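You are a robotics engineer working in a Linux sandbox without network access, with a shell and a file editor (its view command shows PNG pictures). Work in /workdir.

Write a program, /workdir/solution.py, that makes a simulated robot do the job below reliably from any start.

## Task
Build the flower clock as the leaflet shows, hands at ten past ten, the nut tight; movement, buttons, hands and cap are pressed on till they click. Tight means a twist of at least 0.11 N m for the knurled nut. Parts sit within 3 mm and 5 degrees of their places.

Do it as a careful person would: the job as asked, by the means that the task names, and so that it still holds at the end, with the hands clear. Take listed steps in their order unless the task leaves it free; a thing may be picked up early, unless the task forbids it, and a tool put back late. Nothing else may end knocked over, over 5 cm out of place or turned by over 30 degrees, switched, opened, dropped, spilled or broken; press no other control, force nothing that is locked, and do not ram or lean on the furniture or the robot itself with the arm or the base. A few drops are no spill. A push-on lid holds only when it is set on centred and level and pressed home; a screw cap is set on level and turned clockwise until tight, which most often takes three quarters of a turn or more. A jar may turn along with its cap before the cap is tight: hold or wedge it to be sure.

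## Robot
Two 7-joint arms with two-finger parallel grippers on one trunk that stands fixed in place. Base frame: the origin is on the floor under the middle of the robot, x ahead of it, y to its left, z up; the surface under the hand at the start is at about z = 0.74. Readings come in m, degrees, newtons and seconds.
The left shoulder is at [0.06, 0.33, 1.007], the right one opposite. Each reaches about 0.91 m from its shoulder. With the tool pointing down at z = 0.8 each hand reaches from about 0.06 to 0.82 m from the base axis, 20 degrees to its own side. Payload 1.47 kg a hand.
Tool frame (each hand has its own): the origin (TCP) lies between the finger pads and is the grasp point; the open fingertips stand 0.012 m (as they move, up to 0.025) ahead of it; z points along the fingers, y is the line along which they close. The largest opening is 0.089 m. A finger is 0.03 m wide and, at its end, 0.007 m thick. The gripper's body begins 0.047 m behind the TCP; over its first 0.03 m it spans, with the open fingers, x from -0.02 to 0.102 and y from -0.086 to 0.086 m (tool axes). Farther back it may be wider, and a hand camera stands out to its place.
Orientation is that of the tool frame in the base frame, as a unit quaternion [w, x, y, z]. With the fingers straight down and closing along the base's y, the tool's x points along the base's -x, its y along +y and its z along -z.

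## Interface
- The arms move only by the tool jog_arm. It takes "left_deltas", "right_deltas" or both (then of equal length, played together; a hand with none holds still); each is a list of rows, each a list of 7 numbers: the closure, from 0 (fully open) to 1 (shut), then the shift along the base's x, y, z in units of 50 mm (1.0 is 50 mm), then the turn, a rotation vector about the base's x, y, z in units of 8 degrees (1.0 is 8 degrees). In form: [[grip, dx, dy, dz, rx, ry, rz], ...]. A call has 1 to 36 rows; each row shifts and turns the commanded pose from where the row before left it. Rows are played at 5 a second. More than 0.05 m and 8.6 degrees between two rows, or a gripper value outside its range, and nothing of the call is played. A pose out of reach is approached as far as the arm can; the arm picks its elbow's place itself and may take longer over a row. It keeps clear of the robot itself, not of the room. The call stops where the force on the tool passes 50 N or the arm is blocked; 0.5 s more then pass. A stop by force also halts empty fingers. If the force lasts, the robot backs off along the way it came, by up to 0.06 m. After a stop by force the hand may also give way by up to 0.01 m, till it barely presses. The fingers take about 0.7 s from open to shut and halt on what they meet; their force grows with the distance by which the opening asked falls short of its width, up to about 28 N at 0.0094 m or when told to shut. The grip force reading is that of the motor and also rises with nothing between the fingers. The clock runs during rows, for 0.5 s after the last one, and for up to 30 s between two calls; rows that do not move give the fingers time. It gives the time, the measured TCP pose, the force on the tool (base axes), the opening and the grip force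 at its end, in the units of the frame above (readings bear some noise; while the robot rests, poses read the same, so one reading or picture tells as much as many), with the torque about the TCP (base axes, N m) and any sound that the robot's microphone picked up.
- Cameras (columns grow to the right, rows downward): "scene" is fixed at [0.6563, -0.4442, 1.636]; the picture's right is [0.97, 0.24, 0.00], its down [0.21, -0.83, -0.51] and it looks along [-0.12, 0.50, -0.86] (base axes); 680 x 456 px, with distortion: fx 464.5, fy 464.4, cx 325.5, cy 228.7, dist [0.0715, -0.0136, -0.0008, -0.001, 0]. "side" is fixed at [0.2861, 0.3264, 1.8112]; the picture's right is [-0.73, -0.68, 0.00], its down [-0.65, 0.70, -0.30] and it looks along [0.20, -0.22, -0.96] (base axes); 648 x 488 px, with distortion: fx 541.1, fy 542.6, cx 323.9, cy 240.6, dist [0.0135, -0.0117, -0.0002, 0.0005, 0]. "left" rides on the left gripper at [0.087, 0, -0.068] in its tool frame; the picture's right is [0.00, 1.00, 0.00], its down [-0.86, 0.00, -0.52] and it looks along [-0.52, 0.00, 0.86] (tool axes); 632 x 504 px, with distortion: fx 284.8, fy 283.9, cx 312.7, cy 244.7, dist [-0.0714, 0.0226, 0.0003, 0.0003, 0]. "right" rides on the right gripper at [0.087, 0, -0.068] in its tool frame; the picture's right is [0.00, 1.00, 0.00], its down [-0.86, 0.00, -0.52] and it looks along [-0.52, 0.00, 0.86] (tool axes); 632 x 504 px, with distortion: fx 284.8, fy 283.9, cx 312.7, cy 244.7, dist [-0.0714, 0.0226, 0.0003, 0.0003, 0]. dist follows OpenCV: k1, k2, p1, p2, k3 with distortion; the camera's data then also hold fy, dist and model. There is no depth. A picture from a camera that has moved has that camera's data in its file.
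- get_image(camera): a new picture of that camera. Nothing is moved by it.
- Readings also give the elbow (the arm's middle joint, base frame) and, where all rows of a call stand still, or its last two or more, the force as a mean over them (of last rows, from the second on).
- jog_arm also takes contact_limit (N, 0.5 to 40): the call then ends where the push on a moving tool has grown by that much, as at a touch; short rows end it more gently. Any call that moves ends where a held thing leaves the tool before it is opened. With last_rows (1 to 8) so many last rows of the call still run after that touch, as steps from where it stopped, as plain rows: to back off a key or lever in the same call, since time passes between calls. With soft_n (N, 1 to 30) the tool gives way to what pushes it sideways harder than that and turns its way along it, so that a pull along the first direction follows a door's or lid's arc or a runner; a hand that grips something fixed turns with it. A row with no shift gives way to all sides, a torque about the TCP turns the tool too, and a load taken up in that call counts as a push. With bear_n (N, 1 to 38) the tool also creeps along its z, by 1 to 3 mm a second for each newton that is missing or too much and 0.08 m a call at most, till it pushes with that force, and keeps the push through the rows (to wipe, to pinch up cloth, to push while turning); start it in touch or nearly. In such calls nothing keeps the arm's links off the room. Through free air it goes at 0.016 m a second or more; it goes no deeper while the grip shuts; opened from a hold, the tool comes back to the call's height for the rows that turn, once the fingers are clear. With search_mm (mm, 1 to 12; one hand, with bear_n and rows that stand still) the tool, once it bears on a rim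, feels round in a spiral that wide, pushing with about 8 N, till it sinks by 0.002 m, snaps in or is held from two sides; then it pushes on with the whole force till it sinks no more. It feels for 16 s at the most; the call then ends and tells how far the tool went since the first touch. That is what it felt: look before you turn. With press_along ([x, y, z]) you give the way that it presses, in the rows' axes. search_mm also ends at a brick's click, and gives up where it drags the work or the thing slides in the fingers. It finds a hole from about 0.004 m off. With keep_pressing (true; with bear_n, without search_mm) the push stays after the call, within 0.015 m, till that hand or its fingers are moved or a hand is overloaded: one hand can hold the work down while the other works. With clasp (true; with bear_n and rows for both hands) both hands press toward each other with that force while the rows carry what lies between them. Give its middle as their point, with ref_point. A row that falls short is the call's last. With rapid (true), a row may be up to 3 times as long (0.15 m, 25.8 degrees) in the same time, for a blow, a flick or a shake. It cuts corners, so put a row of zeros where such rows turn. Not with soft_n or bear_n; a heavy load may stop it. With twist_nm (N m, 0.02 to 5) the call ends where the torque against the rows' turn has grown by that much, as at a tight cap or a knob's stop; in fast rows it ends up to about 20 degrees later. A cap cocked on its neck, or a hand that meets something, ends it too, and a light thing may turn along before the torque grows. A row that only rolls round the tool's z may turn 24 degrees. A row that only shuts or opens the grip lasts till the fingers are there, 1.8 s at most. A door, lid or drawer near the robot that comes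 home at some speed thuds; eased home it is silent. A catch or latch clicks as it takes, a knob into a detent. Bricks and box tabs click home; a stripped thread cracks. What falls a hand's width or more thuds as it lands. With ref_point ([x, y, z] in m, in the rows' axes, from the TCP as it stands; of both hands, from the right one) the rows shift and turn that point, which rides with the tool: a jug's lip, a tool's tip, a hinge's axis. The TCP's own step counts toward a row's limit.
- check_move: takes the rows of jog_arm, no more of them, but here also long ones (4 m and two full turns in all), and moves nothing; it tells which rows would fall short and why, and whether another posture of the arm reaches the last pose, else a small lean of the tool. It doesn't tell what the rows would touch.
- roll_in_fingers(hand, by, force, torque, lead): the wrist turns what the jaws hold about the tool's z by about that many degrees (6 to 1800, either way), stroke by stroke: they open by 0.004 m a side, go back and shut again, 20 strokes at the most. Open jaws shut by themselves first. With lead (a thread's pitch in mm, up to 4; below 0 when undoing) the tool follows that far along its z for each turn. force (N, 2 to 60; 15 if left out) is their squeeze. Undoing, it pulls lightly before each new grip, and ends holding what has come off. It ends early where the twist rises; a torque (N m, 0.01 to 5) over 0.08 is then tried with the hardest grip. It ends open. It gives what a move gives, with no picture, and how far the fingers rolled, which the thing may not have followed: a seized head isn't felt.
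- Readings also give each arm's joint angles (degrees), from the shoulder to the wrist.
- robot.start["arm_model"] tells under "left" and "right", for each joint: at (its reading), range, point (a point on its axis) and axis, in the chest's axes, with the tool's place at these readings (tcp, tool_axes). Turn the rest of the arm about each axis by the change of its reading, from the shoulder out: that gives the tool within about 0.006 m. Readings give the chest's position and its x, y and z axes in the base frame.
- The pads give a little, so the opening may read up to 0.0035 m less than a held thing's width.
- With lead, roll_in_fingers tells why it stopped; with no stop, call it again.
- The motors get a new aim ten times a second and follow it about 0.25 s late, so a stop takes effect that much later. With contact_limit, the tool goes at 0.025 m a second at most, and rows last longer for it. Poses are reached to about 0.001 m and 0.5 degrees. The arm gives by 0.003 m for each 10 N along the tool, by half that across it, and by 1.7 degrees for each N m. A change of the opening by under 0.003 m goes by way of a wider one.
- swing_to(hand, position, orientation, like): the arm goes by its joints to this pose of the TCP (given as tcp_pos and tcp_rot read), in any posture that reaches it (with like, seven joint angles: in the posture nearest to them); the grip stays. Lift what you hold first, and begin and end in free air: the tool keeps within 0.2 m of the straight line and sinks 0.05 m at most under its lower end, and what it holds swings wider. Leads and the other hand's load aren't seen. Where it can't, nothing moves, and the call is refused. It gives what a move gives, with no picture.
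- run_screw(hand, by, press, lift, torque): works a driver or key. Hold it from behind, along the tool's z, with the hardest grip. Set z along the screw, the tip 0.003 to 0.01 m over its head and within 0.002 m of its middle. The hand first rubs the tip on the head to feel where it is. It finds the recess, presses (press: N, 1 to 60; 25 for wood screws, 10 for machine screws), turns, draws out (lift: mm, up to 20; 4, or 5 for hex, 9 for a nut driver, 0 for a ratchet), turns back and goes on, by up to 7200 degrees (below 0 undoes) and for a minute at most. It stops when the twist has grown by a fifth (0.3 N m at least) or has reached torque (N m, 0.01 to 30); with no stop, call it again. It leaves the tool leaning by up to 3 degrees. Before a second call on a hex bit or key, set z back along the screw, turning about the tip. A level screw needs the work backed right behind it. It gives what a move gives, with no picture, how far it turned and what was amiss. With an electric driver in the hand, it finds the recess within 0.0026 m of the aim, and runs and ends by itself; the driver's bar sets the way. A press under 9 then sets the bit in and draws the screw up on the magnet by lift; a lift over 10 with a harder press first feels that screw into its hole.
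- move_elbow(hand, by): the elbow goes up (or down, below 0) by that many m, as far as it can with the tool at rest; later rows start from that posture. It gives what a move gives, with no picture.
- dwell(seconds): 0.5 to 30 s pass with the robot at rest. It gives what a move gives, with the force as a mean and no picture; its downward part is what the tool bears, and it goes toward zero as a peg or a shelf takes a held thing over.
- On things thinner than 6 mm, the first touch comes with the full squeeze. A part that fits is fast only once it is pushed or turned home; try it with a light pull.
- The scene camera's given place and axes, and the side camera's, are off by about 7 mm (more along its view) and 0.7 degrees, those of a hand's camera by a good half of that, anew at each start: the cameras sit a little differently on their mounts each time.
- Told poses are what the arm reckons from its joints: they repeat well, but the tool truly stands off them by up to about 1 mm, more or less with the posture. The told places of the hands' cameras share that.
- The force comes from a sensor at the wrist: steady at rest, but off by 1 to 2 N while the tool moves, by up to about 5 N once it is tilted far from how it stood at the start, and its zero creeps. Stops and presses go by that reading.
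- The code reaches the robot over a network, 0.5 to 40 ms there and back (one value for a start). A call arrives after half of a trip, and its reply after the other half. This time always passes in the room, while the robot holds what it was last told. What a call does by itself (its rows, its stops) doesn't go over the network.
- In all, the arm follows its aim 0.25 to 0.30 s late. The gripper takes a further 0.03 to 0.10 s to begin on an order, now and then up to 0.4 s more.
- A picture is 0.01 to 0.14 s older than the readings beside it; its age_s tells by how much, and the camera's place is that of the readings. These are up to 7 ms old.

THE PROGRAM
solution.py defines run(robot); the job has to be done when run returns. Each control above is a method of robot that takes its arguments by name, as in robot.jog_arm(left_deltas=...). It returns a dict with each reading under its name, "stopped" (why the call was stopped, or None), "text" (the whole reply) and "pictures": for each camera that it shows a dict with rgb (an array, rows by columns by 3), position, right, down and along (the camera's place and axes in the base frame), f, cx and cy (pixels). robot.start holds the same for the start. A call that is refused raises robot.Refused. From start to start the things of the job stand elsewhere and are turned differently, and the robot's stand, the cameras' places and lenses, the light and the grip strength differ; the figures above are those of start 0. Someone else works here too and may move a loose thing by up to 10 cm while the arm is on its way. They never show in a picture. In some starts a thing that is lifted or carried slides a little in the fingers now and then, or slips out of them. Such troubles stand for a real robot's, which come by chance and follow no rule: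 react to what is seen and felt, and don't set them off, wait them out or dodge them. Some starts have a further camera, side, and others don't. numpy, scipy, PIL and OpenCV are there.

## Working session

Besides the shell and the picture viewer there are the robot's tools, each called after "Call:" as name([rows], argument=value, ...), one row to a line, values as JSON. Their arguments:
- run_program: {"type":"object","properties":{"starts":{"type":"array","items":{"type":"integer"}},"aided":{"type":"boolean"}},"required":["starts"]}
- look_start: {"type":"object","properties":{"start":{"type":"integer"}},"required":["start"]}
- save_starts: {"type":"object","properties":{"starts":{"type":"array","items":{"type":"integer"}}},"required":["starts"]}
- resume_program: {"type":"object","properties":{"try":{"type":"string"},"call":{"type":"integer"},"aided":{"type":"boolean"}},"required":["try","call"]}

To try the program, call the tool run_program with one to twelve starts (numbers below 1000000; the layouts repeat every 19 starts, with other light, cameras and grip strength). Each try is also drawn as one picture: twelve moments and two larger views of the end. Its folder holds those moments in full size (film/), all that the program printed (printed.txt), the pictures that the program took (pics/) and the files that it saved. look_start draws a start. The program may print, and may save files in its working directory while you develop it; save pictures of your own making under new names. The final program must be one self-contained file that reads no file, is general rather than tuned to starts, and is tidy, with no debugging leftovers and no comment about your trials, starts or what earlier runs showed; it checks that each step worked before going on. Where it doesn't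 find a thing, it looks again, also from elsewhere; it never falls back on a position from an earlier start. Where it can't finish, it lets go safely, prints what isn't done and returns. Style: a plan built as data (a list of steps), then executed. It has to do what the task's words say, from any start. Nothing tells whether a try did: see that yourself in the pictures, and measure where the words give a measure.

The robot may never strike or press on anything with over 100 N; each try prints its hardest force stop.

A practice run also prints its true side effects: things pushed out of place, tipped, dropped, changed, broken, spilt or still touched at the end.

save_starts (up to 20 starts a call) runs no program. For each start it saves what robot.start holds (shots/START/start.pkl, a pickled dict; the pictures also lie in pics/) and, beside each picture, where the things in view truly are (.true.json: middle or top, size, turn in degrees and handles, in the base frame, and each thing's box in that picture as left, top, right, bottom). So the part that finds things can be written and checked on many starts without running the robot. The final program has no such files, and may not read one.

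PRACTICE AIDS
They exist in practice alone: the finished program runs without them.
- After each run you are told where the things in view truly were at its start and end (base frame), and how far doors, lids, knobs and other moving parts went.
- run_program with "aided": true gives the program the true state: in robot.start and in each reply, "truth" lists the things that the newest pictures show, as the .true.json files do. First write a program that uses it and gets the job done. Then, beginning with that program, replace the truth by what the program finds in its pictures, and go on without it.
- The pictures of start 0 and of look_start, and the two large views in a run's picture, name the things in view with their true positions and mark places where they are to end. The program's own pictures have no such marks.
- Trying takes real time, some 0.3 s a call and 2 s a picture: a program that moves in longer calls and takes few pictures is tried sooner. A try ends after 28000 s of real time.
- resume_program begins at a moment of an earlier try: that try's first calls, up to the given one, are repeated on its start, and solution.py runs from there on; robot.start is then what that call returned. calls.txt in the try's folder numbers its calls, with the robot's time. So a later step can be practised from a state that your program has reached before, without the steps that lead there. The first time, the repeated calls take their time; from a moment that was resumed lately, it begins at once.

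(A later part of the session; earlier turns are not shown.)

```bash
cd /workdir && sed -n 331,600p src/h_builder.py; cat src/i_plan.py; cat x/x3.py
```

```text
        missed[2] *= not by_touch or abs(missed[2]) > 1.5 * MM
        arm.close_on(Load(load.kind, grip, load.pose.shifted(grasp.tool.R.T @ missed * (1, 0, 1))))
        arm.sounds.clear()
        self.bad_grasps.pop()
        self.scene.forget(thing)

    def release(self):
        arm = self.arm
        arm.open_to(arm.load.grip.width + 7 * MM)

    def set_down(self):
        """Leaves the held part at a spot that is seen to be free."""
        arm, load, self.offered = self.arm, self.arm.load, False
        for _ in range(3):
            options = ((cost + abs(arm.spin_to(tool)) / 50, tool) for cost, tool in Planner(self.scene).set_downs(arm, load))
            tool = cheapest(options, "no place is free")[1]
            self.go(tool)
            self.note_small_things(arm.look())
            if all(flat(thing.middle - tool(load.pose.p)) > 40 * MM for thing in self.scene.things):
                break
        arm.move(tool.shifted(UP * 20 * MM))
        arm.feel(-UP * 26 * MM, step=3 * MM)
        thing = Thing(load.kind, arm.pose * load.pose, score=2.0)
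        thing.pose = thing.pose.levelled() if thing.pose.tilt < 45 else thing.pose
        self.release()
        self.scene.things.append(thing)

    # ------------------------------------------------------------ fitting them

    def gap(self, target):
        """How high the held part is over its place on the clock."""
        return (self.arm.pose * self.arm.load.pose).p[2] - (self.scene.clock.pose * target).p[2]

    def line_up(self, target, within):
        """Moves the held part, at its height, till the camera shows it nearly over its place; returns the shift
        that is still to be made."""
        arm, kind = self.arm, self.arm.load.kind
        for last in (False, False, True):
            view = arm.look()
            if not self.see_load(view):
                raise Trouble(f"the {kind.name} has slid in the fingers")
            if kind is not DIAL and not self.see_clock(view):
                raise Trouble("the clock is not where it was")
            place, held = self.scene.clock.pose * target, arm.pose * arm.load.pose
            shift, rotation = (place.p - held.p) * (1, 1, 0), turn_of(place.R @ held.R.T)
            rotation *= np.linalg.norm(rotation) > (2 if kind.round else 0.8 if not kind.small else 1.3)
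            if last or flat(shift) < within and not rotation.any():
                return shift
            arm.move(held.nudged(np.r_[shift, rotation]) * arm.load.pose.inverse())

    def fitting(self, step, arm, load):
        """The pose in which an arm best puts its load on, and the load's place on the clock then."""
        def effort(tool):
            return abs(arm.roll_at(tool) * arm.side - 120) / 15 if step.kind is NUT else abs(arm.spin_to(tool)) / 50
        options = Planner(self.scene).fittings(arm, load, step.seat)
        return cheapest(((cost + effort(tool), tool, target) for cost, tool, target in options),
                        f"the place of the {step.name} cannot be reached")[1:]

    def bring(self, step):
        """Brings the held part to just over the start of its close fit; returns its place on the clock."""
        arm = self.arm
        tool, target = self.fitting(step, arm, arm.load)
        self.offered = True
        self.go(tool)
        aside = self.line_up(target, 6 * MM)
        if arm.feel(-UP * (self.gap(target) - step.entry - 2.5 * MM), step=5 * MM, aside=aside):
            arm.shift(UP * 3 * MM)
        return target

    def lower(self, step, target):
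        """Lowers the held part till it rests on its seat, feeling round for the way if it rests too high."""
        arm = self.arm

        def settles(aside=None):
            tips = arm.pose(finger_points(arm.width, 0))[:, 2].min()
            rest = step.rest + max((arm.pose * arm.load.pose).p[2] - tips, 0)
            if not arm.clicked and not arm.feel(-UP * (self.gap(target) - rest + 5 * MM), step.touch, aside=aside):
                raise Trouble(f"nothing was felt under the {step.name}")
            return arm.clicked or self.gap(target) < rest + max(2 * MM, (step.entry - rest) / 2)

        for radius in WIGGLES:
            aside = self.line_up(target, 1.2 * MM)
            if arm.load.grip.gentle:
                arm.shift(aside + UP * (step.entry + 2.5 * MM - self.gap(target)))
                arm.weave(radius, 3.5, petals=12, sink=0.4 * MM)
            elif settles(aside):
                return
            else:
                arm.wiggle(radius, min(step.touch, 3))
            if settles():
                return
            if arm.caught():
                break
        raise Trouble(f"the {step.name} would not go on")

    def lay(self, step, target):
        """Nothing is to be done: the part rests on its seat."""

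    def press(self, step, target):
        """Presses the part home till it clicks, or till a pull shows it to be fast. Where it does neither,
        the fingertips may be standing on the clock, and they take a higher grip."""
        arm = self.arm
        for attempt, rub in enumerate(WIGGLES[:3]):
            if attempt:
                arm.grip_higher(1.2 * MM)
            for share in (0.5, 1.0, 1.5):
                if share > 1 and not arm.clicked:
                    arm.wiggle(rub, 3)
                if not arm.clicked:
                    arm.feel(arm.downward * (2 * GIVE * share * step.force + 2 * MM), share * step.force)
            if arm.clicked or arm.caught():
                return
        raise Trouble(f"the {step.name} did not click")

    def screw(self, step, target):
        """Runs the nut down stroke by stroke, leaning on it so that the case cannot turn along, and tightens it."""
        arm = self.arm
        for _ in range(16):
            arm.shift(arm.downward * GIVE * step.force)
            stroke = arm.rows(rotation=-UP * (WRIST_RANGE + arm.side * arm.roll), turn_step=20)
            tight = arm.play(stroke, twist_nm=0.06) and self.tighten(step)
            arm.ease()
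            if tight:
                return
            self.regrip(target)
        raise Trouble("the nut did not come tight")

    def tighten(self, step):
        """Turns in small steps till the twist is enough; gives up if the wrist's range ends or the twist fades."""
        arm, twists = self.arm, []
        while arm.side * arm.roll > -WRIST_RANGE - 10 and len(twists) < 24:
            slipping = len(twists) > 3 and 0.07 < twists[-1] < twists[-4] + 0.02
            wanted = 2.5 * step.force if slipping else 1.5 * step.force
            arm.shift(arm.downward * GIVE * max(wanted - (arm.push - arm.free_push), 0))
            arm.play(arm.rows(rotation=-UP * 5, turn_step=3) + arm.rows() * 4)
            twists.append(arm.twist - arm.free_twist)
            if twists[-1] > TIGHT and np.mean(twists[-2:]) > 0.8 * TIGHT:
                return True
            if len(twists) > 4 and max(twists[-4:]) < 0.05:
                break
        return False

    def regrip(self, target):
        """Lets the nut go, winds the wrist back, and grips the nut again on its axis."""
        arm, grip = self.arm, self.arm.load.grip
        arm.open_to(grip.width + 10 * MM)
        arm.play(arm.rows(rotation=UP * (WRIST_RANGE - arm.side * arm.roll), turn_step=23) + arm.rows() * 2)
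        nut = self.scene.clock.pose * target
        if not self.see_clock(arm.look(), [nut(solid * (1, 1, 1.6)) for solid in NUT.body]):
            raise Trouble("the clock is not where it was")
        nut = self.scene.clock.pose * target
        tool = Pose(nut.p + UP * (grip.clearance + tip_reach(grip.width)), pointing_down(tool_yaw(arm.pose)))
        arm.move(tool)
        arm.close_on(Load(NUT, grip, tool.inverse() * nut))

    # ------------------------------------------------------------ checking

    def seen_at(self, view, step, height):
        """The step's part as a picture shows it at about a height over its seat."""
        clock, kind = self.scene.clock, step.kind
        place = (clock.pose * step.seat).shifted(UP * height)
        behind = [solid for solid in clock.body if solid[:, 2].max() > place.p[2] + kind.height + 1 * MM]
        spread = [0.5 * MM, 0.5 * MM, 2 * MM, 0.01, 0.01, 0.01 if kind.round else 4]
        reaches = (8, 5, 3, 2, 1.5) if not kind.small else (4, 3, 2, 1.5)
        place = roughly(view, kind.shape, kind.swivelled(place), 2, behind)[0] if kind.swivel else place
        return judge(view, kind, Fit([view], kind.shape, place, spread, behind=behind, reaches=reaches), behind)

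    def on_seat(self, step, heights=(0,)):
        """The step's part, if it is seen on its seat or at one of the heights over it."""
        arm, clock = self.arm, self.scene.clock
        for turned in (0, 70, 70):
            place = clock.pose * step.seat
            spin = -turned * arm.side * np.sign(arm.roll)
            self.go(Pose(place.p if turned else arm.pose.p, turn(UP * spin) @ arm.pose.R))
            view = arm.look()
            if step.kind is DIAL or self.see_clock(view, [place(solid) for solid in step.kind.body]):
                seen = max((self.seen_at(view, step, height) for height in heights), key=lambda thing: thing.score)
                enough = 0.6 if step.kind in (NUT, BRASS_WASHER) else 0.75 * FOUND
                if seen.score > enough and flat(seen.pose.p - (clock.pose * step.seat).p) < 2.5 * MM:
                    return seen
        return None

    def confirm(self, step, seen):
        """Whether the step's part, as seen, is in its place; if so, it is taken for a part of the clock."""
        if seen is None:
            return False
        miss, loose = (self.scene.clock.pose * step.seat).inverse() * seen.pose, step.fasten is Builder.lay
        if loose and abs(miss.p[2]) > 3.5 * MM or abs(miss.yaw) > (3 if loose else 5):
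            return False
        self.add_to_clock(step.kind, seen.pose if step.kind is DIAL else seen.pose * Pose(-miss.p))
        return True

    def add_to_clock(self, kind, pose):
        clock = self.scene.clock
        if kind is DIAL:
            below = pose.inverse() * clock.pose
            self.fitted = [(CASE, below)] + [(part, below * seat) for part, seat in self.fitted]
            self.base, clock.pose = DIAL, pose
        else:
            self.fitted.append((kind, clock.pose.inverse() * pose))
        clock.kind = assembly(self.base, self.fitted)
        self.loose.remove(kind)
        self.scene.things = [thing for thing in self.scene.things if thing.kind in self.loose]

    def let_go(self):
        """Leaves what the hand holds at a free spot, or where it is if it is fast there, and raises the hand."""
        arm = self.arm
        if arm.load and not arm.caught():
            self.set_down()
        arm.open_to(min(arm.width + 8 * MM, OPEN))
        self.go(arm.pose)

    def take_in_place(self, step, thing):
        """Grips the step's part where it was left, on or over its seat."""
        planner = Planner(self.scene)
        options = planner.grasps(self.arm, thing, step.kind.grip)
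        grasp = cheapest(options, f"the {step.name} cannot be reached")[1]
        self.grasp(thing, grasp)

    def over_seat(self, step):
        """An arm and a pose from which it sees the step's seat."""
        place = self.scene.clock.pose * step.seat
        options = [(arm.strain(tool) + 3 * (arm is not self.arm), arm, tool)
                   for arm in (self.left, self.right) for lean in (0, 24)
                   for tool in [Pose(place.p, pointing_down(azimuth(place.p - arm.shoulder) + 180, lean))]]
        return cheapest(options, f"the place of the {step.name} cannot be reached")[1:]

    def carry_out(self, step):
        """Does one step, in several attempts if need be; tells whether it is done."""
        fast, self.offered, self.searches = False, False, 0
        for attempt in range(8):
            if self.searches == len(SEARCH_ROLLS):
                break
            try:
                seen = None
                if attempt:
                    self.let_go()
                    overview = self.find_clock()
                    if self.offered:
                        self.look_from(*self.over_seat(step))
                        seen = self.on_seat(step, np.arange(0, 21, 4) * MM)
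                    if fast and self.confirm(step, seen):
                        return True
                    if not seen:
                        self.note_small_things(overview)
                fast, target = step.fasten is Builder.lay, step.seat
                if seen:
                    self.take_in_place(step, seen)
                else:
                    self.take(step)
                    target = self.bring(step)
                self.lower(step, target)
                step.fasten(self, step, target)
                fast = True
                self.release()
                if self.confirm(step, self.on_seat(step)):
                    return True
                print(f"{step.name}: it is not seen in its place")
            except (Trouble, self.arm.robot.Refused) as trouble:
                print(f"{step.name}: {trouble}")
        return False

    def withdraw(self):
        """Empties the hand and takes it clear of the work."""
        for _ in range(3):
            try:
                self.let_go()
                return self.park()
            except (Trouble, self.arm.robot.Refused) as trouble:
                print(trouble)


# ---------------------------------------------------------------- the plan

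@dataclass
class Step:
    """One part to be fitted. Seats are given on the case until the dial is on, and on the dial after that."""
    name: str
    kind: Kind
    seat: Pose
    entry: float                # the height over the seat at which the part starts onto its close fit
    fasten: object              # the builder's method that makes it fast
    force: float = 0.0
    touch: float = 2.0          # the force at which lowering it ends
    rest: float = 0.0           # the height over the seat at which it then stands


def make_plan():
    """The steps of the leaflet, in its order."""
    def on_shaft(height, hour=0.0):
        return Pose.level(UP * height * MM, -30 * hour)

    buttons = [Step(f"{BUTTONS[hour % 4].name} at {hour or 12}", BUTTONS[hour % 4], Pose(on_dial(hour, PEG_CIRCLE)),
                    3.7 * MM, Builder.press, force=10, touch=4) for hour in range(12)]
    return [
        Step("movement", MOVEMENT, on_shaft(9), 4.4 * MM, Builder.press, force=20, touch=3),
        Step("rubber washer", RUBBER_WASHER, on_shaft(23.1), 15.2 * MM, Builder.lay),
        Step("dial", DIAL, on_shaft(32), 19.8 * MM, Builder.lay, touch=2.5),
        Step("brass washer", BRASS_WASHER, on_shaft(0), 6.3 * MM, Builder.lay),
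        Step("nut", NUT, on_shaft(1.8), 4.5 * MM, Builder.screw, force=8, rest=4.5 * MM),
        *buttons,
        Step("hour hand", HOUR_HAND, on_shaft(11, 10 + 10 / 60), 5 * MM, Builder.press, force=10, touch=3),
        Step("minute hand", MINUTE_HAND, on_shaft(16, 10 / 5), 5.5 * MM, Builder.press, force=10, touch=3),
        Step("cap", CAP, on_shaft(22), 5 * MM, Builder.press, force=10, touch=7),
    ]


def run(robot):
    plan = make_plan()
    builder = Builder(robot, plan)
    try:
        builder.survey()
        while plan and builder.carry_out(plan[0]):
            plan.pop(0)
    except (Trouble, robot.Refused) as trouble:
        print(trouble)
    builder.withdraw()
    print("Not done: " + ", ".join(step.name for step in plan) if plan else "The clock is built.")

def tr(tap, *names):
    return [(t['centre'], t['tilt']) for t in getattr(tap, 'truth', []) if any(n in t['name'] for n in names)]
def see(s, kind, near, yaw):
    v = s.look_from(s.arm, Pose(near + UP * 90 * MM, pointing_down(yaw)))
    ts = s.scene.detect(v, [kind], near, 0.06)
    return ts[0] if ts else None
def put(s, y):
    arm = s.arm; B = s.scene.board
    tool = Pose(B((-.11, y, 0)), arm.pose.R); tool = tool.shifted(-tool.R @ arm.load.pose.p)
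    s.go(tool); arm.move(tool.shifted(UP * 12 * MM)); arm.feel(-UP * 16 * MM); s.release()
def _exp(s, step):
    tap = s.left.robot; P = make_plan(); B = s.scene.board
    m = s.scene.known(MOVEMENT)[0].pose.p; key = min({(.658, -.259): 0, (.524, -.182): 1, (.669, -.035): 28, (.56, -.232): 18}.items(), key=lambda i: flat(m[:2] - i[0]))[1]
    st = P[1] if key in (28, 18) else P[3]; kind = st.kind; y = 0.095; w = kind.grip.width
    s.use(s.left); t = s.find(kind); g = cheapest(Planner(s.scene, t).grasps(s.arm, t, kind.grip), '')[1]
    t = s.inspect(t, [(0, g.tool)]); s.grasp(t, cheapest(Planner(s.scene, t).grasps(s.arm, t, kind.grip), '')[1])
    put(s, y); arm = s.arm; near = B((-.11, y, 0))
    trials = [(45, 0, 180), (45, 3, 180), (35, 1, 180), (25, 1, 180), (45, 1, 160), (45, 1, 170)] if key in (0, 28) else [(45, 1, 195), (55, 1, 180), (35, 3, 165), (20, 3, 180), (35, 0, 190), (30, 6, 180)]
    for lean, press, yaw in trials:
        try:
            t = see(s, kind, near, 180)
            if not t: print('lost', tr(tap, kind.name)); return False
            R = pointing_down(yaw, lean); tool = Pose(t.pose.p + UP * 0.8 * MM - R @ (-15 * MM, 0, tip_reach(w) - 1.5 * MM), R); arm.opening = w + 6 * MM
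            s.go(tool); arm.move(tool.shifted(UP * 10 * MM)); f0 = arm.push; arm.feel(-UP * 14 * MM, aside=(tool.p - arm.pose.p) * (1, 1, 0)); dz = (arm.pose.p - tool.p)
            if press: arm.shift(arm.downward * GIVE * press)
            arm.opening = w * 0.924 - 3 * MM; arm.play(arm.rows() * 2); ws = f'{arm.width * 1e3:.1f}/{arm.squeeze}/F{arm.push - f0:.1f}'
            try: arm.shift(UP * 15 * MM, step=5 * MM); s.go(arm.pose); arm.rest(3)
            except Trouble as e: ws += ' left'
            arm.look(); print(kind.name[:5], lean, press, yaw, mm(dz), ws, f'-> {arm.width*1e3:.1f}/{arm.squeeze}', tr(tap, kind.name)); near = t.pose.p
            if arm.squeeze > 0.8:
                arm.load = Load(kind, replace(kind.grip, width=arm.width), tool.inverse() * Pose(t.pose.p)); put(s, y); near = B((-.11, y, 0))
        except Trouble as e: print(kind.name, e); s.arm.load = None
    raise Trouble('end')
Builder.carry_out = _exp
Builder.withdraw = lambda s: None
_pl = make_plan
```

```bash
cd /workdir && cat src/e_scene.py
```

```text
# ---------------------------------------------------------------- the table and what lies on it

CELL = 2 * MM
MAP_X, MAP_Y = np.arange(0.15, 1.2, CELL), np.arange(-0.75, 0.85, CELL)
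GRID = np.dstack([*np.meshgrid(MAP_X, MAP_Y, indexing="ij"), np.zeros((len(MAP_X), len(MAP_Y)))])
NOMINAL_MAT_HEIGHT = 0.749
# Over the mat: the table, the mat, the blocks, the case's frame, the stand, the case's rim, the dial on either.
RESTING_LEVELS = np.array([-9, 0, 8, 13.4, 17, 24, 30.2, 33]) * MM
FOUND = 0.45                # the least score of a match
TURNED_OVER = turn((180, 0, 0))


def cells(points):
    """Rows and columns of the map's cells under points."""
    index = np.round((np.asarray(points)[..., :2] - (MAP_X[0], MAP_Y[0])) / CELL).astype(int)
    return np.clip(index[..., 0], 0, len(MAP_X) - 1), np.clip(index[..., 1], 0, len(MAP_Y) - 1)


def stamp(heights, solids):
    """The height map raised to the tops of the solids."""
    heights = heights.copy()
    for solid in solids:
        row, column = cells(solid)
        patch = heights[row.min():row.max() + 1, column.min():column.max() + 1]
        corners = np.c_[column - column.min(), row - row.min()].astype(np.int32)
        np.maximum(patch, cv2.fillConvexPoly(np.zeros_like(patch), cv2.convexHull(corners), solid[:, 2].max()), patch)
    return heights


def from_above(view, image, z, hidden=None):
    """An image of the view laid onto the map at height z; NaN where the view shows nothing."""
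    pixels = view.project(GRID + UP * z)
    return np.where(view.shows(pixels, hidden), sample(image.astype(np.float32), pixels), np.nan)


def disc(size):
    return cv2.getStructuringElement(cv2.MORPH_ELLIPSE, (size, size))


@dataclass(eq=False)
class Thing:
    """A part as it was last seen. score tells how well it matched, scale from how near it was seen."""
    kind: Kind
    pose: Pose
    score: float = 1.0
    scale: float = 0.0

    @property
    def middle(self):
        return self.pose(UP * self.kind.height / 2)

    @property
    def mark(self):
        return self.pose(self.kind.mark_at)

    @property
    def body(self):
        return [self.pose(solid) for solid in self.kind.body]

    @property
    def upright(self):
        return self.pose.tilt < 15

    @property
    def doubtful(self):
        """Shadows and wood can pass for a plain part, though not for a flowered button."""
        return self.score < 0.7 and self.kind not in BUTTONS

    def turned_over(self):
        return replace(self, pose=self.pose * Pose(UP * self.kind.height, TURNED_OVER))

    def facing(self, view):
        return self if self.pose.R[:, 2] @ (view.camera.p - self.middle) > 0 else self.turned_over()

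    def overlaps(self, other):
        reach = 0.8 * min(self.kind.radius + other.kind.radius, 25 * MM)
        same_mark = self.kind is other.kind and flat(self.mark - other.mark) < 15 * MM
        return same_mark or np.linalg.norm(self.middle - other.middle) < reach


def paint_share(view, paint, pose, hidden=None):
    """How much of its paint a part shows at a pose: the least share among its patches."""
    shares = []
    for points, colours in paint:
        pixels = view.project(pose(points))
        column, row = np.round(pixels[view.shows(pixels, hidden)]).astype(int).T
        shares.append(view.coloured(colours)[row, column].mean() if len(row) > 2 else 0.2)
    return min(shares)


def judge(view, kind, fit, behind=()):
    """The thing that a fit stands for, scored by its edges and its colours."""
    thing = Thing(kind, fit.pose, scale=view.scale(fit.pose.p))
    hidden = view.hidden | view.mask(behind)
    share = paint_share(view, kind.paint, thing.pose, hidden)
    if kind in BUTTONS and share < 0.35:
        inside = (view.mask(thing.body) & ~hidden) > 0
        share = max(share, min(0.45, view.coloured(kind.mark)[inside].sum() / (inside.sum() + 1)))
        plain = paint_share(view, [(ring(r, kind.height / MM), kind.mark + " glare") for r in (5.5, 10)], fit.pose, hidden)
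        facing = fit.pose.R[:, 2] @ unit(view.camera.p - thing.middle) > 0.4
        if facing and plain > 0.8 and paint_share(view, kind.paint[1:], fit.pose, hidden) < 0.1:
            thing, share = thing.turned_over(), 0.55
        elif thing.pose.tilt > 90:
            thing = thing.turned_over()
    if kind is NUT and thing.pose.tilt > 90:
        thing = thing.turned_over()
    in_view = min(1.0, fit.count / (0.45 * np.pi * kind.radius * thing.scale))
    misfit = max(abs(fit.bloom) - 0.4, 0) if kind.small else 0.0
    thing.score = fit.support * min(1.0, 0.25 + share) * np.sqrt(in_view) / (1 + misfit)
    thing.dbg=(round(fit.support,2),round(share,2),round(in_view,2),round(fit.bloom,2))
    return thing


def distinctness(view, thing, hidden):
    """How well a part stands out as a whole: inside the picture and, if it is of one colour,
    filled with that colour and not surrounded by it."""
    kind, middle = thing.kind, Pose(thing.middle)
    if view.shows(view.project(np.vstack(thing.body)), np.zeros_like(hidden)).mean() < 0.8:
        return 0.0
    if kind in BUTTONS or not kind.round:
        return 1.0
    outline = view.outline(thing.body)[0] - middle.p
    filled = paint_share(view, [(np.vstack([0.55 * outline, 0.8 * outline]), kind.mark + " glare")], middle, hidden)
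    spilt = paint_share(view, [(np.vstack([1.4 * outline, 1.6 * outline]), kind.mark)], middle, hidden)
    return min(1.0, filled / 0.75) * min(1.0, 1.08 - spilt)


def match_level(view, kind, pixel, level, behind):
    """The best match for a level part whose mark shows at a pixel."""
    mark = view.on_plane(pixel, UP * (level + kind.mark_at[2]))
    if kind is CASE:
        mark = roughly(view, CASE_RIM, [Pose(mark - kind.mark_at)], 24)[0](kind.mark_at)
    yaws = [0] if kind.round else range(0, 360, 4 if kind is CASE else 8)
    guesses = [Pose.level(mark, yaw) * Pose(-np.array(kind.mark_at)) for yaw in yaws]
    if not kind.round:
        shares = [paint_share(view, kind.paint, guess) + 0.2 * paint_share(view, kind.paint[:1], guess)
                  for guess in guesses]
        if max(shares) < 0.3:
            return Thing(kind, guesses[0], 0.0)
        enough = min(sorted(shares)[-5], 0.85 * max(shares))
        guesses = [guess for guess, share in zip(guesses, shares) if share >= max(enough, 0.2)]
    guess = roughly(view, kind.shape, guesses, int(min(7 * MM * view.scale(mark), 24)) + 1, behind)[0]
    spread = [3 * MM, 3 * MM, 1 * MM if kind in (DIAL, CASE) else 0.2 * MM, 0.01, 0.01, 0.01 if kind.round else 5]
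    reaches = (8, 6, 4, 3, 2, 1.5) if not kind.small else (3, 2, 1.5)
    return judge(view, kind, Fit([view], kind.shape, guess, spread, behind=behind, reaches=reaches), behind)


def fit_freely(views, kind, pose, behind, reaches=(3, 2, 1.5)):
    """A part fitted in all its freedoms."""
    slack = 3 * MM if kind.small else 10 * MM
    spread = [slack] * 3 + [12, 12, 0.01 if kind.round else 8]
    fit = Fit(views, kind.shape_in(views, pose), pose, spread, pose.R, behind, reaches)
    return judge(views[-1], kind, fit, behind)


def match_fallen(view, kind, pixel, levels, behind):
    """The best match for a part that leans or lies on its side at one of the levels, with its mark at a pixel."""
    anchor = UP * kind.height / 2 if kind.round else np.array(kind.mark_at)
    corners, guesses = np.vstack(kind.body) - anchor, []
    for level, R in itertools.product(levels, kind.attitudes):
        point = view.on_plane(pixel, UP * (level - (corners @ R[2]).min()))
        if not kind.round or R[:, 2] @ (view.camera.p - point) > 0:
            guesses.append(Pose(point - R @ anchor, R))
    if not kind.round:
        guesses = sorted(guesses, key=lambda guess: -filling(view, kind, guess))[:60]
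    radius = int((4 if kind.small else 6) * MM * view.scale(guesses[0].p)) + 1
    shifted = [roughly(view, kind.shape_in([view], guess), [guess], radius, behind) for guess in guesses]
    shifted.sort(key=lambda match: -match[1])
    reaches = (3, 2, 1.5) if kind.small else (10, 7, 5, 4, 3, 2, 1.5)
    thing = max((fit_freely([view], kind, pose, behind, reaches) for pose, _ in shifted[:6]), key=lambda thing: thing.score)
    if kind.round and not 12 < thing.pose.tilt < 168:
        middle = view.on_plane(view.project(thing.middle), UP * (levels[0] + kind.height / 2))
        thing.pose = thing.pose.shifted(middle - thing.middle)
    thing.score *= 0.9 if kind.round or kind is DIAL or thing.pose.tilt > 6 else 0.0
    return thing


def filling(view, kind, pose):
    """How well a part's main colour fills its outline at a pose, and no more than that."""
    main = pose(kind.main)
    hull = main[cv2.convexHull(view.project(main).astype(np.float32), returnPoints=False).ravel()] - main.mean(0)
    rim = np.vstack([hull, (hull + np.roll(hull, 1, 0)) / 2])
    inside, outside = (paint_share(view, [(rim * share, kind.paint[0][1])], Pose(main.mean(0))) for share in (0.85, 1.15))
    return inside - 0.5 * outside


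class Scene:
    """The board, the leaflet, the clock as far as it is built, and the loose parts as they were last seen."""

    def __init__(self):
        self.things = []
        self.board = self.leaflet = self.fixed = self.clock = None

    @property
    def mat_height(self):
        return self.board.p[2]

    def locate_board(self, views, height=NOMINAL_MAT_HEIGHT, height_doubt=5 * MM):
        """Finds the board by its green mat, and the leaflet behind it; tells whether the whole mat was seen."""
        green = np.any([from_above(view, view.coloured("mat"), height) > 0.5 for view in views], 0).astype(np.uint8)
        _, labels, stats, _ = cv2.connectedComponentsWithStats(cv2.morphologyEx(green, cv2.MORPH_OPEN, disc(5)))
        if len(stats) < 2:
            return False
        mat = np.argwhere(labels == 1 + stats[1:, cv2.CC_STAT_AREA].argmax()).astype(np.float32)
        middle, size, angle = cv2.minAreaRect(mat)
        if not np.allclose(sorted(size), np.ptp(MAT, axis=0)[:2] / CELL, rtol=0.15):
            return False
        guess = Pose.level((*(np.array(middle) * CELL + (MAP_X[0], MAP_Y[0])), height),
                           (angle + (90 if size[0] > size[1] else 0) + 90) % 180 - 90)
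        self.board = Fit(views, [RAIL[1::2], MAT], guess, [10 * MM, 10 * MM, height_doubt, 0.01, 0.01, 2],
                         reaches=(12, 8, 6, 4, 3, 2)).pose
        self.leaflet = self.locate_leaflet(views)
        x, y, _ = np.moveaxis(self.leaflet.inverse()(GRID), -1, 0)
        depth, half_width, top = LEAFLET[3]
        tent = np.maximum(1 - abs(x / depth - 1), 0) * top * (abs(y) < half_width)
        self.fixed = stamp((self.leaflet.p[2] + tent).astype(np.float32), map(self.board, [MAT] + FIXTURES))
        return True

    def locate_leaflet(self, views):
        """Its front edge is the line behind the rail where the table gives way to something paler."""
        evidence = []
        for view in views:
            hidden = view.hidden | view.mask([self.board(RAIL), self.board(MAT)], 2)
            shade = from_above(view, np.log(view.smooth.mean(2) + 25), self.mat_height - BOARD_THICKNESS, hidden)
            rise = np.roll(shade, -2, 0) + np.roll(shade, -3, 0) - 2 * np.roll(shade, 2, 0)
            evidence.append(np.clip([rise, 2 * (np.roll(shade, -4, 0) - np.nanmedian(shade))], -0.5, 0.5))
        merit = (np.nansum(evidence, 0) / (np.isfinite(evidence).sum(0) + 0.5)).sum(0)
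        middles = self.board(box(np.arange(165, 300, 2), np.arange(-260, 260, 4), (-BOARD_THICKNESS / MM,)))
        poses = [Pose.level((0, 0, 0), self.board.yaw + yaw) for yaw in range(-15, 16)]
        scores = np.array([merit[cells(middles[:, None] + np.linspace(*pose(LEAFLET[:2]), 108))].sum(1) for pose in poses])
        best_pose, best_middle = np.unravel_index(scores.argmax(), scores.shape)
        return poses[best_pose].shifted(middles[best_middle])

    def solids(self, without=None, least_radius=0.0, doubtful=True):
        things = [thing for thing in self.things if doubtful or not thing.doubtful] + [self.clock] * (self.clock is not None)
        return [solid for thing in things if thing is not without and thing.kind.radius > least_radius
                for solid in thing.body]

    def forget(self, thing):
        self.things = [other for other in self.things if other is not thing]

    def known(self, kind):
        return sorted((thing for thing in self.things if thing.kind is kind), key=lambda thing: -thing.score)

    def on_stand(self, thing):
        return any(flat(self.board(stand.p) - thing.pose.p) < max(thing.kind.radius / 2, 15 * MM) for stand in thing.kind.stands)

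    def in_the_way(self, point, level):
        """The solids near a point that stand higher than a level and may hide what lies there."""
        return [solid for solid in self.solids(least_radius=20 * MM) + [self.board(RAIL)]
                if solid[:, 2].max() > level + 5 * MM
                and np.all(abs(point - solid.mean(0))[:2] < np.ptp(solid, axis=0)[:2] / 2 + 50 * MM)]

    def rail_mask(self, view):
        return view.mask([self.board(box((151, 159), (y, y + 70), (0, 22))) for y in range(-420, 420, 70)], 1)

    def spots(self, view, kind, hidden):
        """Of the patches of a part's mark colour that have about the right size: the middle and how full they are."""
        mask = cv2.morphologyEx(view.coloured(kind.mark) & ~hidden, cv2.MORPH_CLOSE, disc(3))
        if kind in (RUBBER_WASHER, HOUR_HAND, MINUTE_HAND, CASE):
            mask = cv2.morphologyEx(mask, cv2.MORPH_OPEN, disc(3))
        patches = [cv2.connectedComponentsWithStats(mask & ~rail)[2][1:] for rail in (hidden, self.rail_mask(view))]
        for x, y, w, h, area in np.unique(np.vstack(patches), axis=0):
            if area < 14:
                continue
            pixel = (x + (w - 1) / 2, y + (h - 1) / 2)
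            point = view.on_plane(pixel, self.board.p + UP * kind.mark_at[2])
            size, on_board = kind.mark_size * view.scale(point), self.board.inverse()(point)[:2]
            if 0.45 < max(w, h) / size < 2.2 and np.all((on_board > WORK_AREA[0]) & (on_board < WORK_AREA[1])):
                yield pixel, point, area / size ** 2

    def levels(self, view, kind, pixel, ground):
        """The heights at which a part whose mark shows at a pixel could rest."""
        if kind in (DIAL, CASE):
            return [self.mat_height + (DIAL_STAND.p[2] if kind is DIAL else 0)]
        reach = max(kind.mark_size / 2, kind.radius) / MM
        footprint = np.vstack([ring(share * reach, 0) for share in (0, 0.5, 1)])

        levels = []
        for level in self.mat_height + RESTING_LEVELS:
            under = ground[cells(view.on_plane(pixel, UP * (level + kind.mark_at[2])) + footprint)]
            under = under[abs(under - level) < 1.4 * MM]
            if len(under) > 0.1 * len(footprint):
                levels.append(float(under.max()))
        return levels

    def detect(self, view, kinds, near=None, radius=0.0, fallen=BUTTONS):
        """The parts of these kinds that a picture shows, near a point or anywhere."""
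        large = self.solids(least_radius=20 * MM) if max(kind.radius for kind in kinds) < 20 * MM else []
        ground = stamp(self.fixed, large or (self.clock.body if self.clock else []))
        small = [solid for solid in large if 7 * MM < np.ptp(solid, axis=0).max() < 60 * MM]
        hidden = view.hidden | view.mask(small + [self.leaflet(LEAFLET)], 2)
        found, unclear = [], []
        for kind in kinds:
            marks = [thing.mark for thing in self.known(kind) if near is not None and thing.upright]
            expected = [(view.project(mark), mark, 0.0) for mark in marks if view.shows(view.project(mark[None]))[0]]
            for pixel, point, fill in [*self.spots(view, kind, hidden), *expected]:
                if near is not None and flat(point - near) > radius + kind.radius:
                    continue
                levels = self.levels(view, kind, pixel, ground)
                matches = [match_level(view, kind, pixel, level, self.in_the_way(point, level) if large else [])
                           for level in levels]
                for thing, level in zip(matches, levels):
                    bearing = ground[cells(thing.pose(ring(0.4 * kind.radius / MM, 0)))].max()
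                    thing.score *= 1.0 if kind is DIAL or abs(bearing - level) < 0.2 * MM else 0.8
                    thing.score *= 0.85 if kind.stands and not self.on_stand(thing) else 1.0
                found += sorted(matches, key=lambda thing: thing.score)[-1:]
                if kind in fallen and levels and fill > (0.2 if kind.round else 0.05):
                    levels = self.mat_height + np.array([0, 12, 24]) * MM if kind is DIAL else levels
                    unclear.append((kind, pixel, point, levels))
        for kind, pixel, point, levels in unclear:
            spot = view.on_plane(pixel, UP * (levels[0] + kind.height))
            if not any(flat(thing.mark - spot) < max(12 * MM, kind.radius / 2) and thing.score > 0.75 for thing in found):
                behind = self.in_the_way(point, levels[0] + 10 * MM) if large else []
                found.append(match_fallen(view, kind, pixel, levels[:1] if kind.round else levels, behind))
        for thing in found:
            if thing.kind not in (DIAL, CASE) and thing.score > FOUND:
                thing.score *= distinctness(view, thing, view.hidden | self.rail_mask(view))
        best = []
        for thing in sorted(found, key=lambda thing: -thing.score):
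            if thing.score > FOUND and not any(thing.overlaps(other) for other in best):
                best.append(thing)
        return best

    def review(self, view, kinds, thing):
        """Renews, from a close picture, what lies around a thing; returns it as it lies now, if it is still there."""
        large = [thing.kind] if not thing.kind.small else []
        self.things = [other for other in self.things if other is not thing or not large]
        self.note(self.detect(view, large, thing.pose.p, 0.14, large) if large else [])
        small = [kind for kind in kinds if kind.small]
        seen = self.detect(view, small, thing.pose.p, 0.14, BUTTONS + [thing.kind])
        self.things = [other for other in self.things if other is not thing and (
            other.kind not in small or flat(other.middle - thing.middle) > 50 * MM
            or not view.shows(view.project(other.middle[None]))[0])]
        self.note(seen)
        here = [other for other in self.known(thing.kind) if flat(other.middle - thing.middle) < 25 * MM]
        return here[0] if here else None

    def note(self, things):
        """Enters what was seen; of two things in one place, the one that was seen better stays."""
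        for thing in things:
            rivals = [other for other in self.things if thing.overlaps(other)]
            if all(thing.score ** 3 * thing.scale > other.score ** 3 * other.scale for other in rivals):
                self.things = [other for other in self.things if other not in rivals] + [thing]


def assembly(base, parts):
    """The clock as one kind of thing: its base with the parts, given as (kind, pose on the base), fitted to it."""
    shape = [pose(solid) for kind, pose in parts for solid in kind.shape]
    shape = sorted((solid for solid in shape if solid[:, 2].max() > 0), key=lambda solid: -solid[:, 2].max())
    body = [pose(solid) for kind, pose in parts for solid in kind.body]
    body = [solid for solid in body if solid[:, 2].max() > 0 or max(map(flat, solid)) > base.radius]
    return replace(base, shape=shape + base.shape, body=base.body + body)
```

```bash
cd /workdir && cat src/z_dev.py; grep -h -E "^(rubbe|brass) [0-9]" runs/029*/log.txt runs/029*/printed.txt 2>/dev/null | sort -u | cut -c1-220
```

```text
# ================================================================ DEV ONLY
import pickle, io, zlib, base64, time, traceback, functools, sys
np.set_printoptions(precision=2, suppress=True, linewidth=250)
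_ALLK = [DIAL, CASE, MOVEMENT, RUBBER_WASHER, BRASS_WASHER, NUT, CAP, HOUR_HAND, MINUTE_HAND] + BUTTONS
_IDS = {}
for _k in _ALLK:
    _IDS['K' + _k.name] = _k
    for _a in ('grip', 'carry'):
        if getattr(_k, _a): _IDS[_a + _k.name] = getattr(_k, _a)
for _i, _g in enumerate(MOVEMENT.edgewise): _IDS[f'edge{_i}'] = _g
for _k in _ALLK:
    if _k.round: _IDS['faces' + _k.name] = _k.edgewise[0]
_BYID = {id(v): k for k, v in _IDS.items()}
_CLS = {n: globals()[n] for n in ('Builder', 'Arm', 'Scene', 'Thing', 'Pose', 'Load', 'Grasp', 'Kind', 'Grip')}
class _P(pickle.Pickler):
    light = False
    def persistent_id(s, o):
        if isinstance(o, Tap): return 'robot'
        if isinstance(o, type) and o.__name__ in _CLS: return 'C' + o.__name__
        if s.light and isinstance(o, np.ndarray) and o.size > 100000: return 'big'
        return _BYID.get(id(o))
class _U(pickle.Unpickler):
    robot = big = None
    def persistent_load(s, k): return s.robot if k == 'robot' else s.big if k == 'big' else _CLS[k[1:]] if k[0] == 'C' else _IDS[k]
def dumps(o, light=False):
    f = io.BytesIO(); p = _P(f); p.light = light; p.dump(o); return zlib.compress(f.getvalue())
def loads(b, robot=None, big=None):
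    u = _U(io.BytesIO(zlib.decompress(b))); u.robot = robot; u.big = big; return u.load()
_LOG = [None]
def log(*a):
    if _LOG[0]: print(*a, file=_LOG[0], flush=True)
def mm(p): return '(' + ' '.join(f'{x * 1000:.1f}' for x in p) + ')'
def ps(p): return f'{mm(p.p)} y{p.yaw:.1f} t{p.tilt:.1f}'
def where():
    f, out = sys._getframe(2), []
    while f:
        if f.f_code.co_name not in ('_co', 'play', 'call', 'wrapped', 'run', 'carry_out', '<module>') and f.f_globals is globals(): out.append(f.f_code.co_name)
        f = f.f_back
    return '.'.join(out[::-1][-4:])
class Tap:
    drop = None
    def __init__(s, robot, calls=0):
        s.r, s.start, s.Refused, s.calls, s.builder, s.t, s.pics = robot, robot.start, robot.Refused, calls, None, 0, 0
    def __getattr__(s, name):
        def call(**k):
            if name == 'get_image' and s.builder: open(f'look{s.calls + 1}.z', 'wb').write(dumps(s.builder, True))
            s.calls += 1
            if name == 'jog_arm' and s.drop is not None and where().endswith('travel'):
                key = [x for x in k if x.endswith('deltas')][0]; rr = [list(x) for x in k[key]]
                n = int(s.drop * (len(rr) - 2)) + 4; rr = (rr + [[rr[0][0]] + [0] * 6 for _ in range(5)])[:min(n + 2, 36)]; n = len(rr) - 2; s.drop = None
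                for x in rr[n:]: x[0] = max(1 - (s.builder.arm.width + .016) / OPEN, 0)
                k[key] = rr; log('   INJECT drop at row', n)
            try: r = getattr(s.r, name)(**k)
            except s.Refused as e:
                log(s.calls, name, 'REFUSED', e); raise
            h = k.get('hand') or k.get('camera') or ('left' if 'left_deltas' in k else 'right')
            s.t = r.get('time', s.t); s.pics += name == 'get_image'
            rows = np.array(k.get(h + '_deltas', np.zeros((0, 7))))
            what = f'{len(rows)}r d{mm(rows[:, 1:4].sum(0) * .05)} a{np.linalg.norm(rows[:, 4:].sum(0)) * 8:.0f}' if len(rows) else f'{name} #{s.pics}'
            lim = {a: round(b, 2) if isinstance(b, float) else b for a, b in k.items() if not a.endswith('deltas') and name == 'jog_arm'}
            if name == 'get_image':
                log(s.calls, h[0], where(), what)
                if r.get('truth'):
                    s.truth = r['truth']; pickle.dump(r['truth'], open(f'truth{s.calls}.pk', 'wb'))
            else:
                log(f"{s.calls} {s.t:.0f}s {h[0]} {where()} {what} {lim or ''} -> {mm(r[h + '_tcp_pos'])} F{r[h + '_wrist_force']} Tz{r[h + '_ft_torque'][2]} w{r[h + '_gripper_width'] * 1000:.1f} g{r[h + '_grasp_force']} q{r[h + '_joint angles'][2]:.0f},{r[h + '_joint angles'][6]:.0f}", str(r.get('stopped') or '')[:60], r.get('heard') or '')
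            return r
        return call
def spy(cls, name, tell):
    if not hasattr(cls, name): return
    f = getattr(cls, name)
    @functools.wraps(f)
    def wrapped(s, *a, **k):
        t = time.process_time()
        try: r = f(s, *a, **k)
        except Trouble as e:
            log(f'   {name}: TROUBLE {e}'); raise
        try: log(f'   {name} {time.process_time() - t:.1f}s:', tell(s, r, *a, **k))
        except Exception as e: log(f'   {name} (tell failed {e!r})')
        return r
    setattr(cls, name, wrapped)
_LASTFIT = [None]
_fit_init = Fit.__init__
def _fi(s, *a, **k):
    _fit_init(s, *a, **k); _LASTFIT[0] = s
Fit.__init__ = _fi
def lf(): f = _LASTFIT[0]; return f'[sup {f.support:.2f} n{f.count} b{f.bloom:.2f}]'
def th(t): return t and f'{t.kind.name} {ps(t.pose)} s{t.score:.2f}'
def gs(g): return f'{g.arm.hand} {"grip" if g.load.grip is g.load.kind.grip else "CARRY"} {mm(g.tool.p)} yaw {wrap(tool_yaw(g.tool)):.0f} lean {180 - g.tool.tilt:.0f} in{mm(g.load.pose.p)} ground {g.on_ground} play {g.play}'
spy(Builder, 'see_clock', lambda s, r, *a, **k: f'{r} {ps(s.scene.clock.pose)} {lf()}')
spy(Builder, 'see_load', lambda s, r, v: f'{r} d{mm(s.arm.load.pose.p - s.arm.load.as_taken.p)} t{(s.arm.load.as_taken.inverse() * s.arm.load.pose).tilt:.1f} y{(s.arm.load.as_taken.inverse() * s.arm.load.pose).yaw:.1f} world {ps(v.tool * s.arm.load.pose)} {[float(x) for x in s.dbg]}')
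spy(Builder, 'seen_at', lambda s, r, v, st, h: f'{th(r)} miss {ps((s.scene.clock.pose * st.seat).inverse() * r.pose)} {lf()}')
spy(Builder, 'inspect', lambda s, r, t, *a: f'{th(t)} -> {th(r)}')
spy(Builder, 'plan_grasp', lambda s, r, t, *a: f'{th(t)}: {r[1] and gs(r[1])}')
spy(Builder, 'calibrate', lambda s, r, arm, t: f'{th(t)} corr {mm(arm.correction.p)} {turn_of(arm.correction.R)}')
spy(Builder, 'survey', lambda s, r: f'board {ps(s.scene.board)} leaflet {ps(s.scene.leaflet)} clock {ps(s.scene.clock.pose)}\n' + '\n'.join('      ' + th(t) for t in s.scene.things))
spy(Builder, 'gap', lambda s, r, t: f'{r * 1000:.1f} off {mm((s.arm.pose * s.arm.load.pose).p - (s.scene.clock.pose * t).p)}')
spy(Scene, 'locate_board', lambda s, r, *a: f'{ps(s.board)} {lf()}')
RESUME = None
INJECT = {}
_bring = Builder.bring
def _br(s, step):
    tap = s.left.robot; i = [p.name for p in make_plan()].index(step.name)
    rng = np.random.default_rng(int(abs(s.scene.board.p[:2]).sum() * 1e7) + i)
    if rng.random() < INJECT.pop(i, 0): tap.drop = rng.uniform(*INJECT.get('at', (0, 1))); print('inject', i, end=' ')
    return _bring(s, step)
Builder.bring = _br
UNTIL = 99
_carry = Builder.carry_out
def _co(s, step):
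    tap = s.left.robot; i = [p.name for p in make_plan()].index(step.name)
    if i >= UNTIL: return False
    open(f'step{i}.z', 'wb').write(dumps((s, tap.calls, i)))
    log(f'=== step {i} {step.name} after call {tap.calls}'); t, c = tap.t, tap.calls
    r = _carry(s, step)
    _TIMES.append(f'{i}:{tap.t - t:.0f}' + ('' if r else '!'))
    return r
Builder.carry_out = _co
_TIMES = []
_run, _plan, _binit, _survey = run, make_plan, Builder.__init__, Builder.survey
def run(robot):
    global make_plan
    import os
    _LOG[0] = open('log.txt', 'w'); tap = Tap(robot); t0 = time.time(); first = [0]
    def init(s, robot, plan):
        _binit(s, robot, plan); tap.builder = s
        if RESUME:
            b, tap.calls, i = loads(base64.b64decode(RESUME), tap)
            s.__dict__.update(b.__dict__); del plan[:i]
            if s.fitted: s.scene.clock.kind = assembly(s.base, s.fitted)
    Builder.__init__ = init
    if RESUME: Builder.survey = lambda s: None
    try: _run(tap)
    except Exception:
        print(traceback.format_exc()[-1200:]); log(traceback.format_exc())
    print(f'sim {tap.t:.0f}s real {time.time() - t0:.0f}s cpu {time.process_time():.0f}s calls {tap.calls} pics {tap.pics}', ' '.join(_TIMES))
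brass 20 3 180 (0.6 -1.0 1.3) 15.2/0.8/F6.4 left -> 17.3/0.1 [([0.496, 0.118, 0.75], 0)]
brass 25 1 180 (-0.0 -0.0 1.0) 18.1/1.1/F4.3 left -> 17.2/0.0 [([0.45, 0.221, 0.75], 0)]
brass 30 6 180 (-0.7 -0.1 0.8) 19.6/6.9/F8.6 left -> 18.9/0.0 [([0.497, 0.118, 0.75], 0)]
brass 35 0 190 (0.2 -0.8 1.3) 14.7/0.2/F3.4 -> 16.8/0.0 [([0.496, 0.117, 0.75], 0)]
brass 35 1 180 (-0.3 0.0 1.0) 20.8/7.3/F2.5 left -> 17.6/0.1 [([0.45, 0.22, 0.75], 0)]
brass 35 3 165 (0.1 0.6 1.0) 20.5/9.3/F3.8 left -> 20.0/0.6 [([0.496, 0.117, 0.75], 0)]
brass 45 1 160 (-0.0 0.7 0.8) 20.4/5.1/F0.7 -> 20.4/5.1 [([0.45, 0.222, 0.815], 0)]
brass 45 1 170 (-0.1 0.4 0.9) 20.4/5.6/F2.9 -> 20.4/5.6 [([0.443, 0.217, 0.816], 0)]
brass 45 1 195 (0.4 -0.1 0.8) 20.5/9.5/F3.0 -> 20.5/9.3 [([0.491, 0.116, 0.816], 0)]
brass 45 3 180 (0.1 -0.2 1.0) 19.9/5.2/F5.7 left -> 17.6/0.1 [([0.449, 0.221, 0.75], 0)]
brass 55 1 180 (-0.2 -0.5 0.5) 17.7/2.8/F2.2 left -> 17.3/0.0 [([0.497, 0.116, 0.75], 0)]
rubbe 20 3 180 (0.8 0.0 0.2) 22.8/4.5/F4.2 left -> 20.5/0.0 [([0.488, 0.114, 0.75], 0)]
rubbe 25 1 180 (0.6 0.1 1.0) 21.5/0.4/F4.4 -> 21.1/0.2 [([0.432, 0.266, 0.75], 0)]
rubbe 30 6 180 (0.3 -0.7 0.2) 24.3/7.6/F9.4 -> 23.9/7.1 [([0.489, 0.111, 0.816], 0)]
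rubbe 35 0 190 (0.2 -0.0 0.3) 23.9/7.9/F0.3 -> 23.9/8.0 [([0.485, 0.114, 0.816], 1)]
rubbe 35 1 180 (0.1 0.1 1.0) 21.1/1.3/F3.0 left -> 20.5/0.1 [([0.442, 0.267, 0.75], 0)]
rubbe 35 3 165 (-0.2 -0.7 0.1) 24.3/8.8/F4.3 left -> 23.9/0.1 [([0.493, 0.113, 0.75], 0)]
rubbe 45 0 180 (-0.0 -0.7 0.6) 26.1/11.6/F0.6 -> 26.1/11.6 [([0.443, 0.267, 0.817], 1)]
rubbe 45 1 160 (-0.4 0.1 0.7) 24.4/7.4/F2.9 -> 24.4/7.1 [([0.431, 0.266, 0.816], 0)]
rubbe 45 1 170 (-0.7 -0.4 0.7) 24.1/7.7/F3.9 -> 24.1/7.6 [([0.442, 0.266, 0.816], 0)]
rubbe 45 1 195 (-0.6 -0.2 -0.1) 24.3/9.9/F2.6 -> 24.3/9.9 [([0.494, 0.112, 0.816], 0)]
rubbe 45 3 180 (-0.0 -0.2 0.5) 26.1/12.3/F5.3 -> 26.1/12.0 [([0.442, 0.267, 0.816], 0)]
rubbe 55 1 180 (0.3 0.4 -0.4) 25.8/16.6/F3.2 -> 25.8/16.3 [([0.493, 0.112, 0.818], 0)]
```

```bash
cd /workdir && cat t80.py | head -30; python t80.py 2>&1 | tail -60 | cut -c1-170
```

```text
import glob,re,sys,numpy as np
for st,name,W in ((3,'brass',22.1),(1,'rubber',26.1)):
  print(name); rows=[]
  for f in sorted(glob.glob('runs/02[1-9]_start*/log.txt')+glob.glob('runs/03*_start*/log.txt')):
    t=open(f).read(); m=re.search(rf'=== step {st} .*?(?==== step|\Z)',t,re.S); by=re.search(r'survey.*board \([^)]*\) y([-\d.]+)',t)
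    if not m or not by: continue
    pg=None
    for l in m.group(0).split('\n'):
        if 'plan_grasp' in l: pg=l
        if 'close_on' in l:
            w=float(re.search(r' w([\d.]+) g',l).group(1)); y=float(re.search(r' yaw ([-\d]+)',pg).group(1))
            rows.append((y%360,float(by.group(1)),w,f[5:16])); break
  print('; '.join(f'{y:.0f} b{b:.1f} w{w}' for y,b,w,f in sorted(rows)))
brass
165 b-0.1 w21.2; 165 b0.0 w20.4; 165 b0.0 w21.1; 165 b-0.0 w21.2; 165 b0.1 w20.4; 180 b-0.4 w22.1; 180 b-0.2 w21.8; 180 b-0.2 w22.0; 180 b-0.2 w22.0; 180 b-0.2 w22.1; 180
rubber
180 b-0.4 w26.0; 180 b-0.3 w26.1; 180 b-0.2 w26.0; 180 b-0.2 w26.0; 180 b-0.2 w26.1; 180 b-0.2 w26.1; 180 b-0.1 w25.8; 180 b-0.1 w25.9; 180 b-0.1 w26.0; 180 b-0.1 w26.0; 
```

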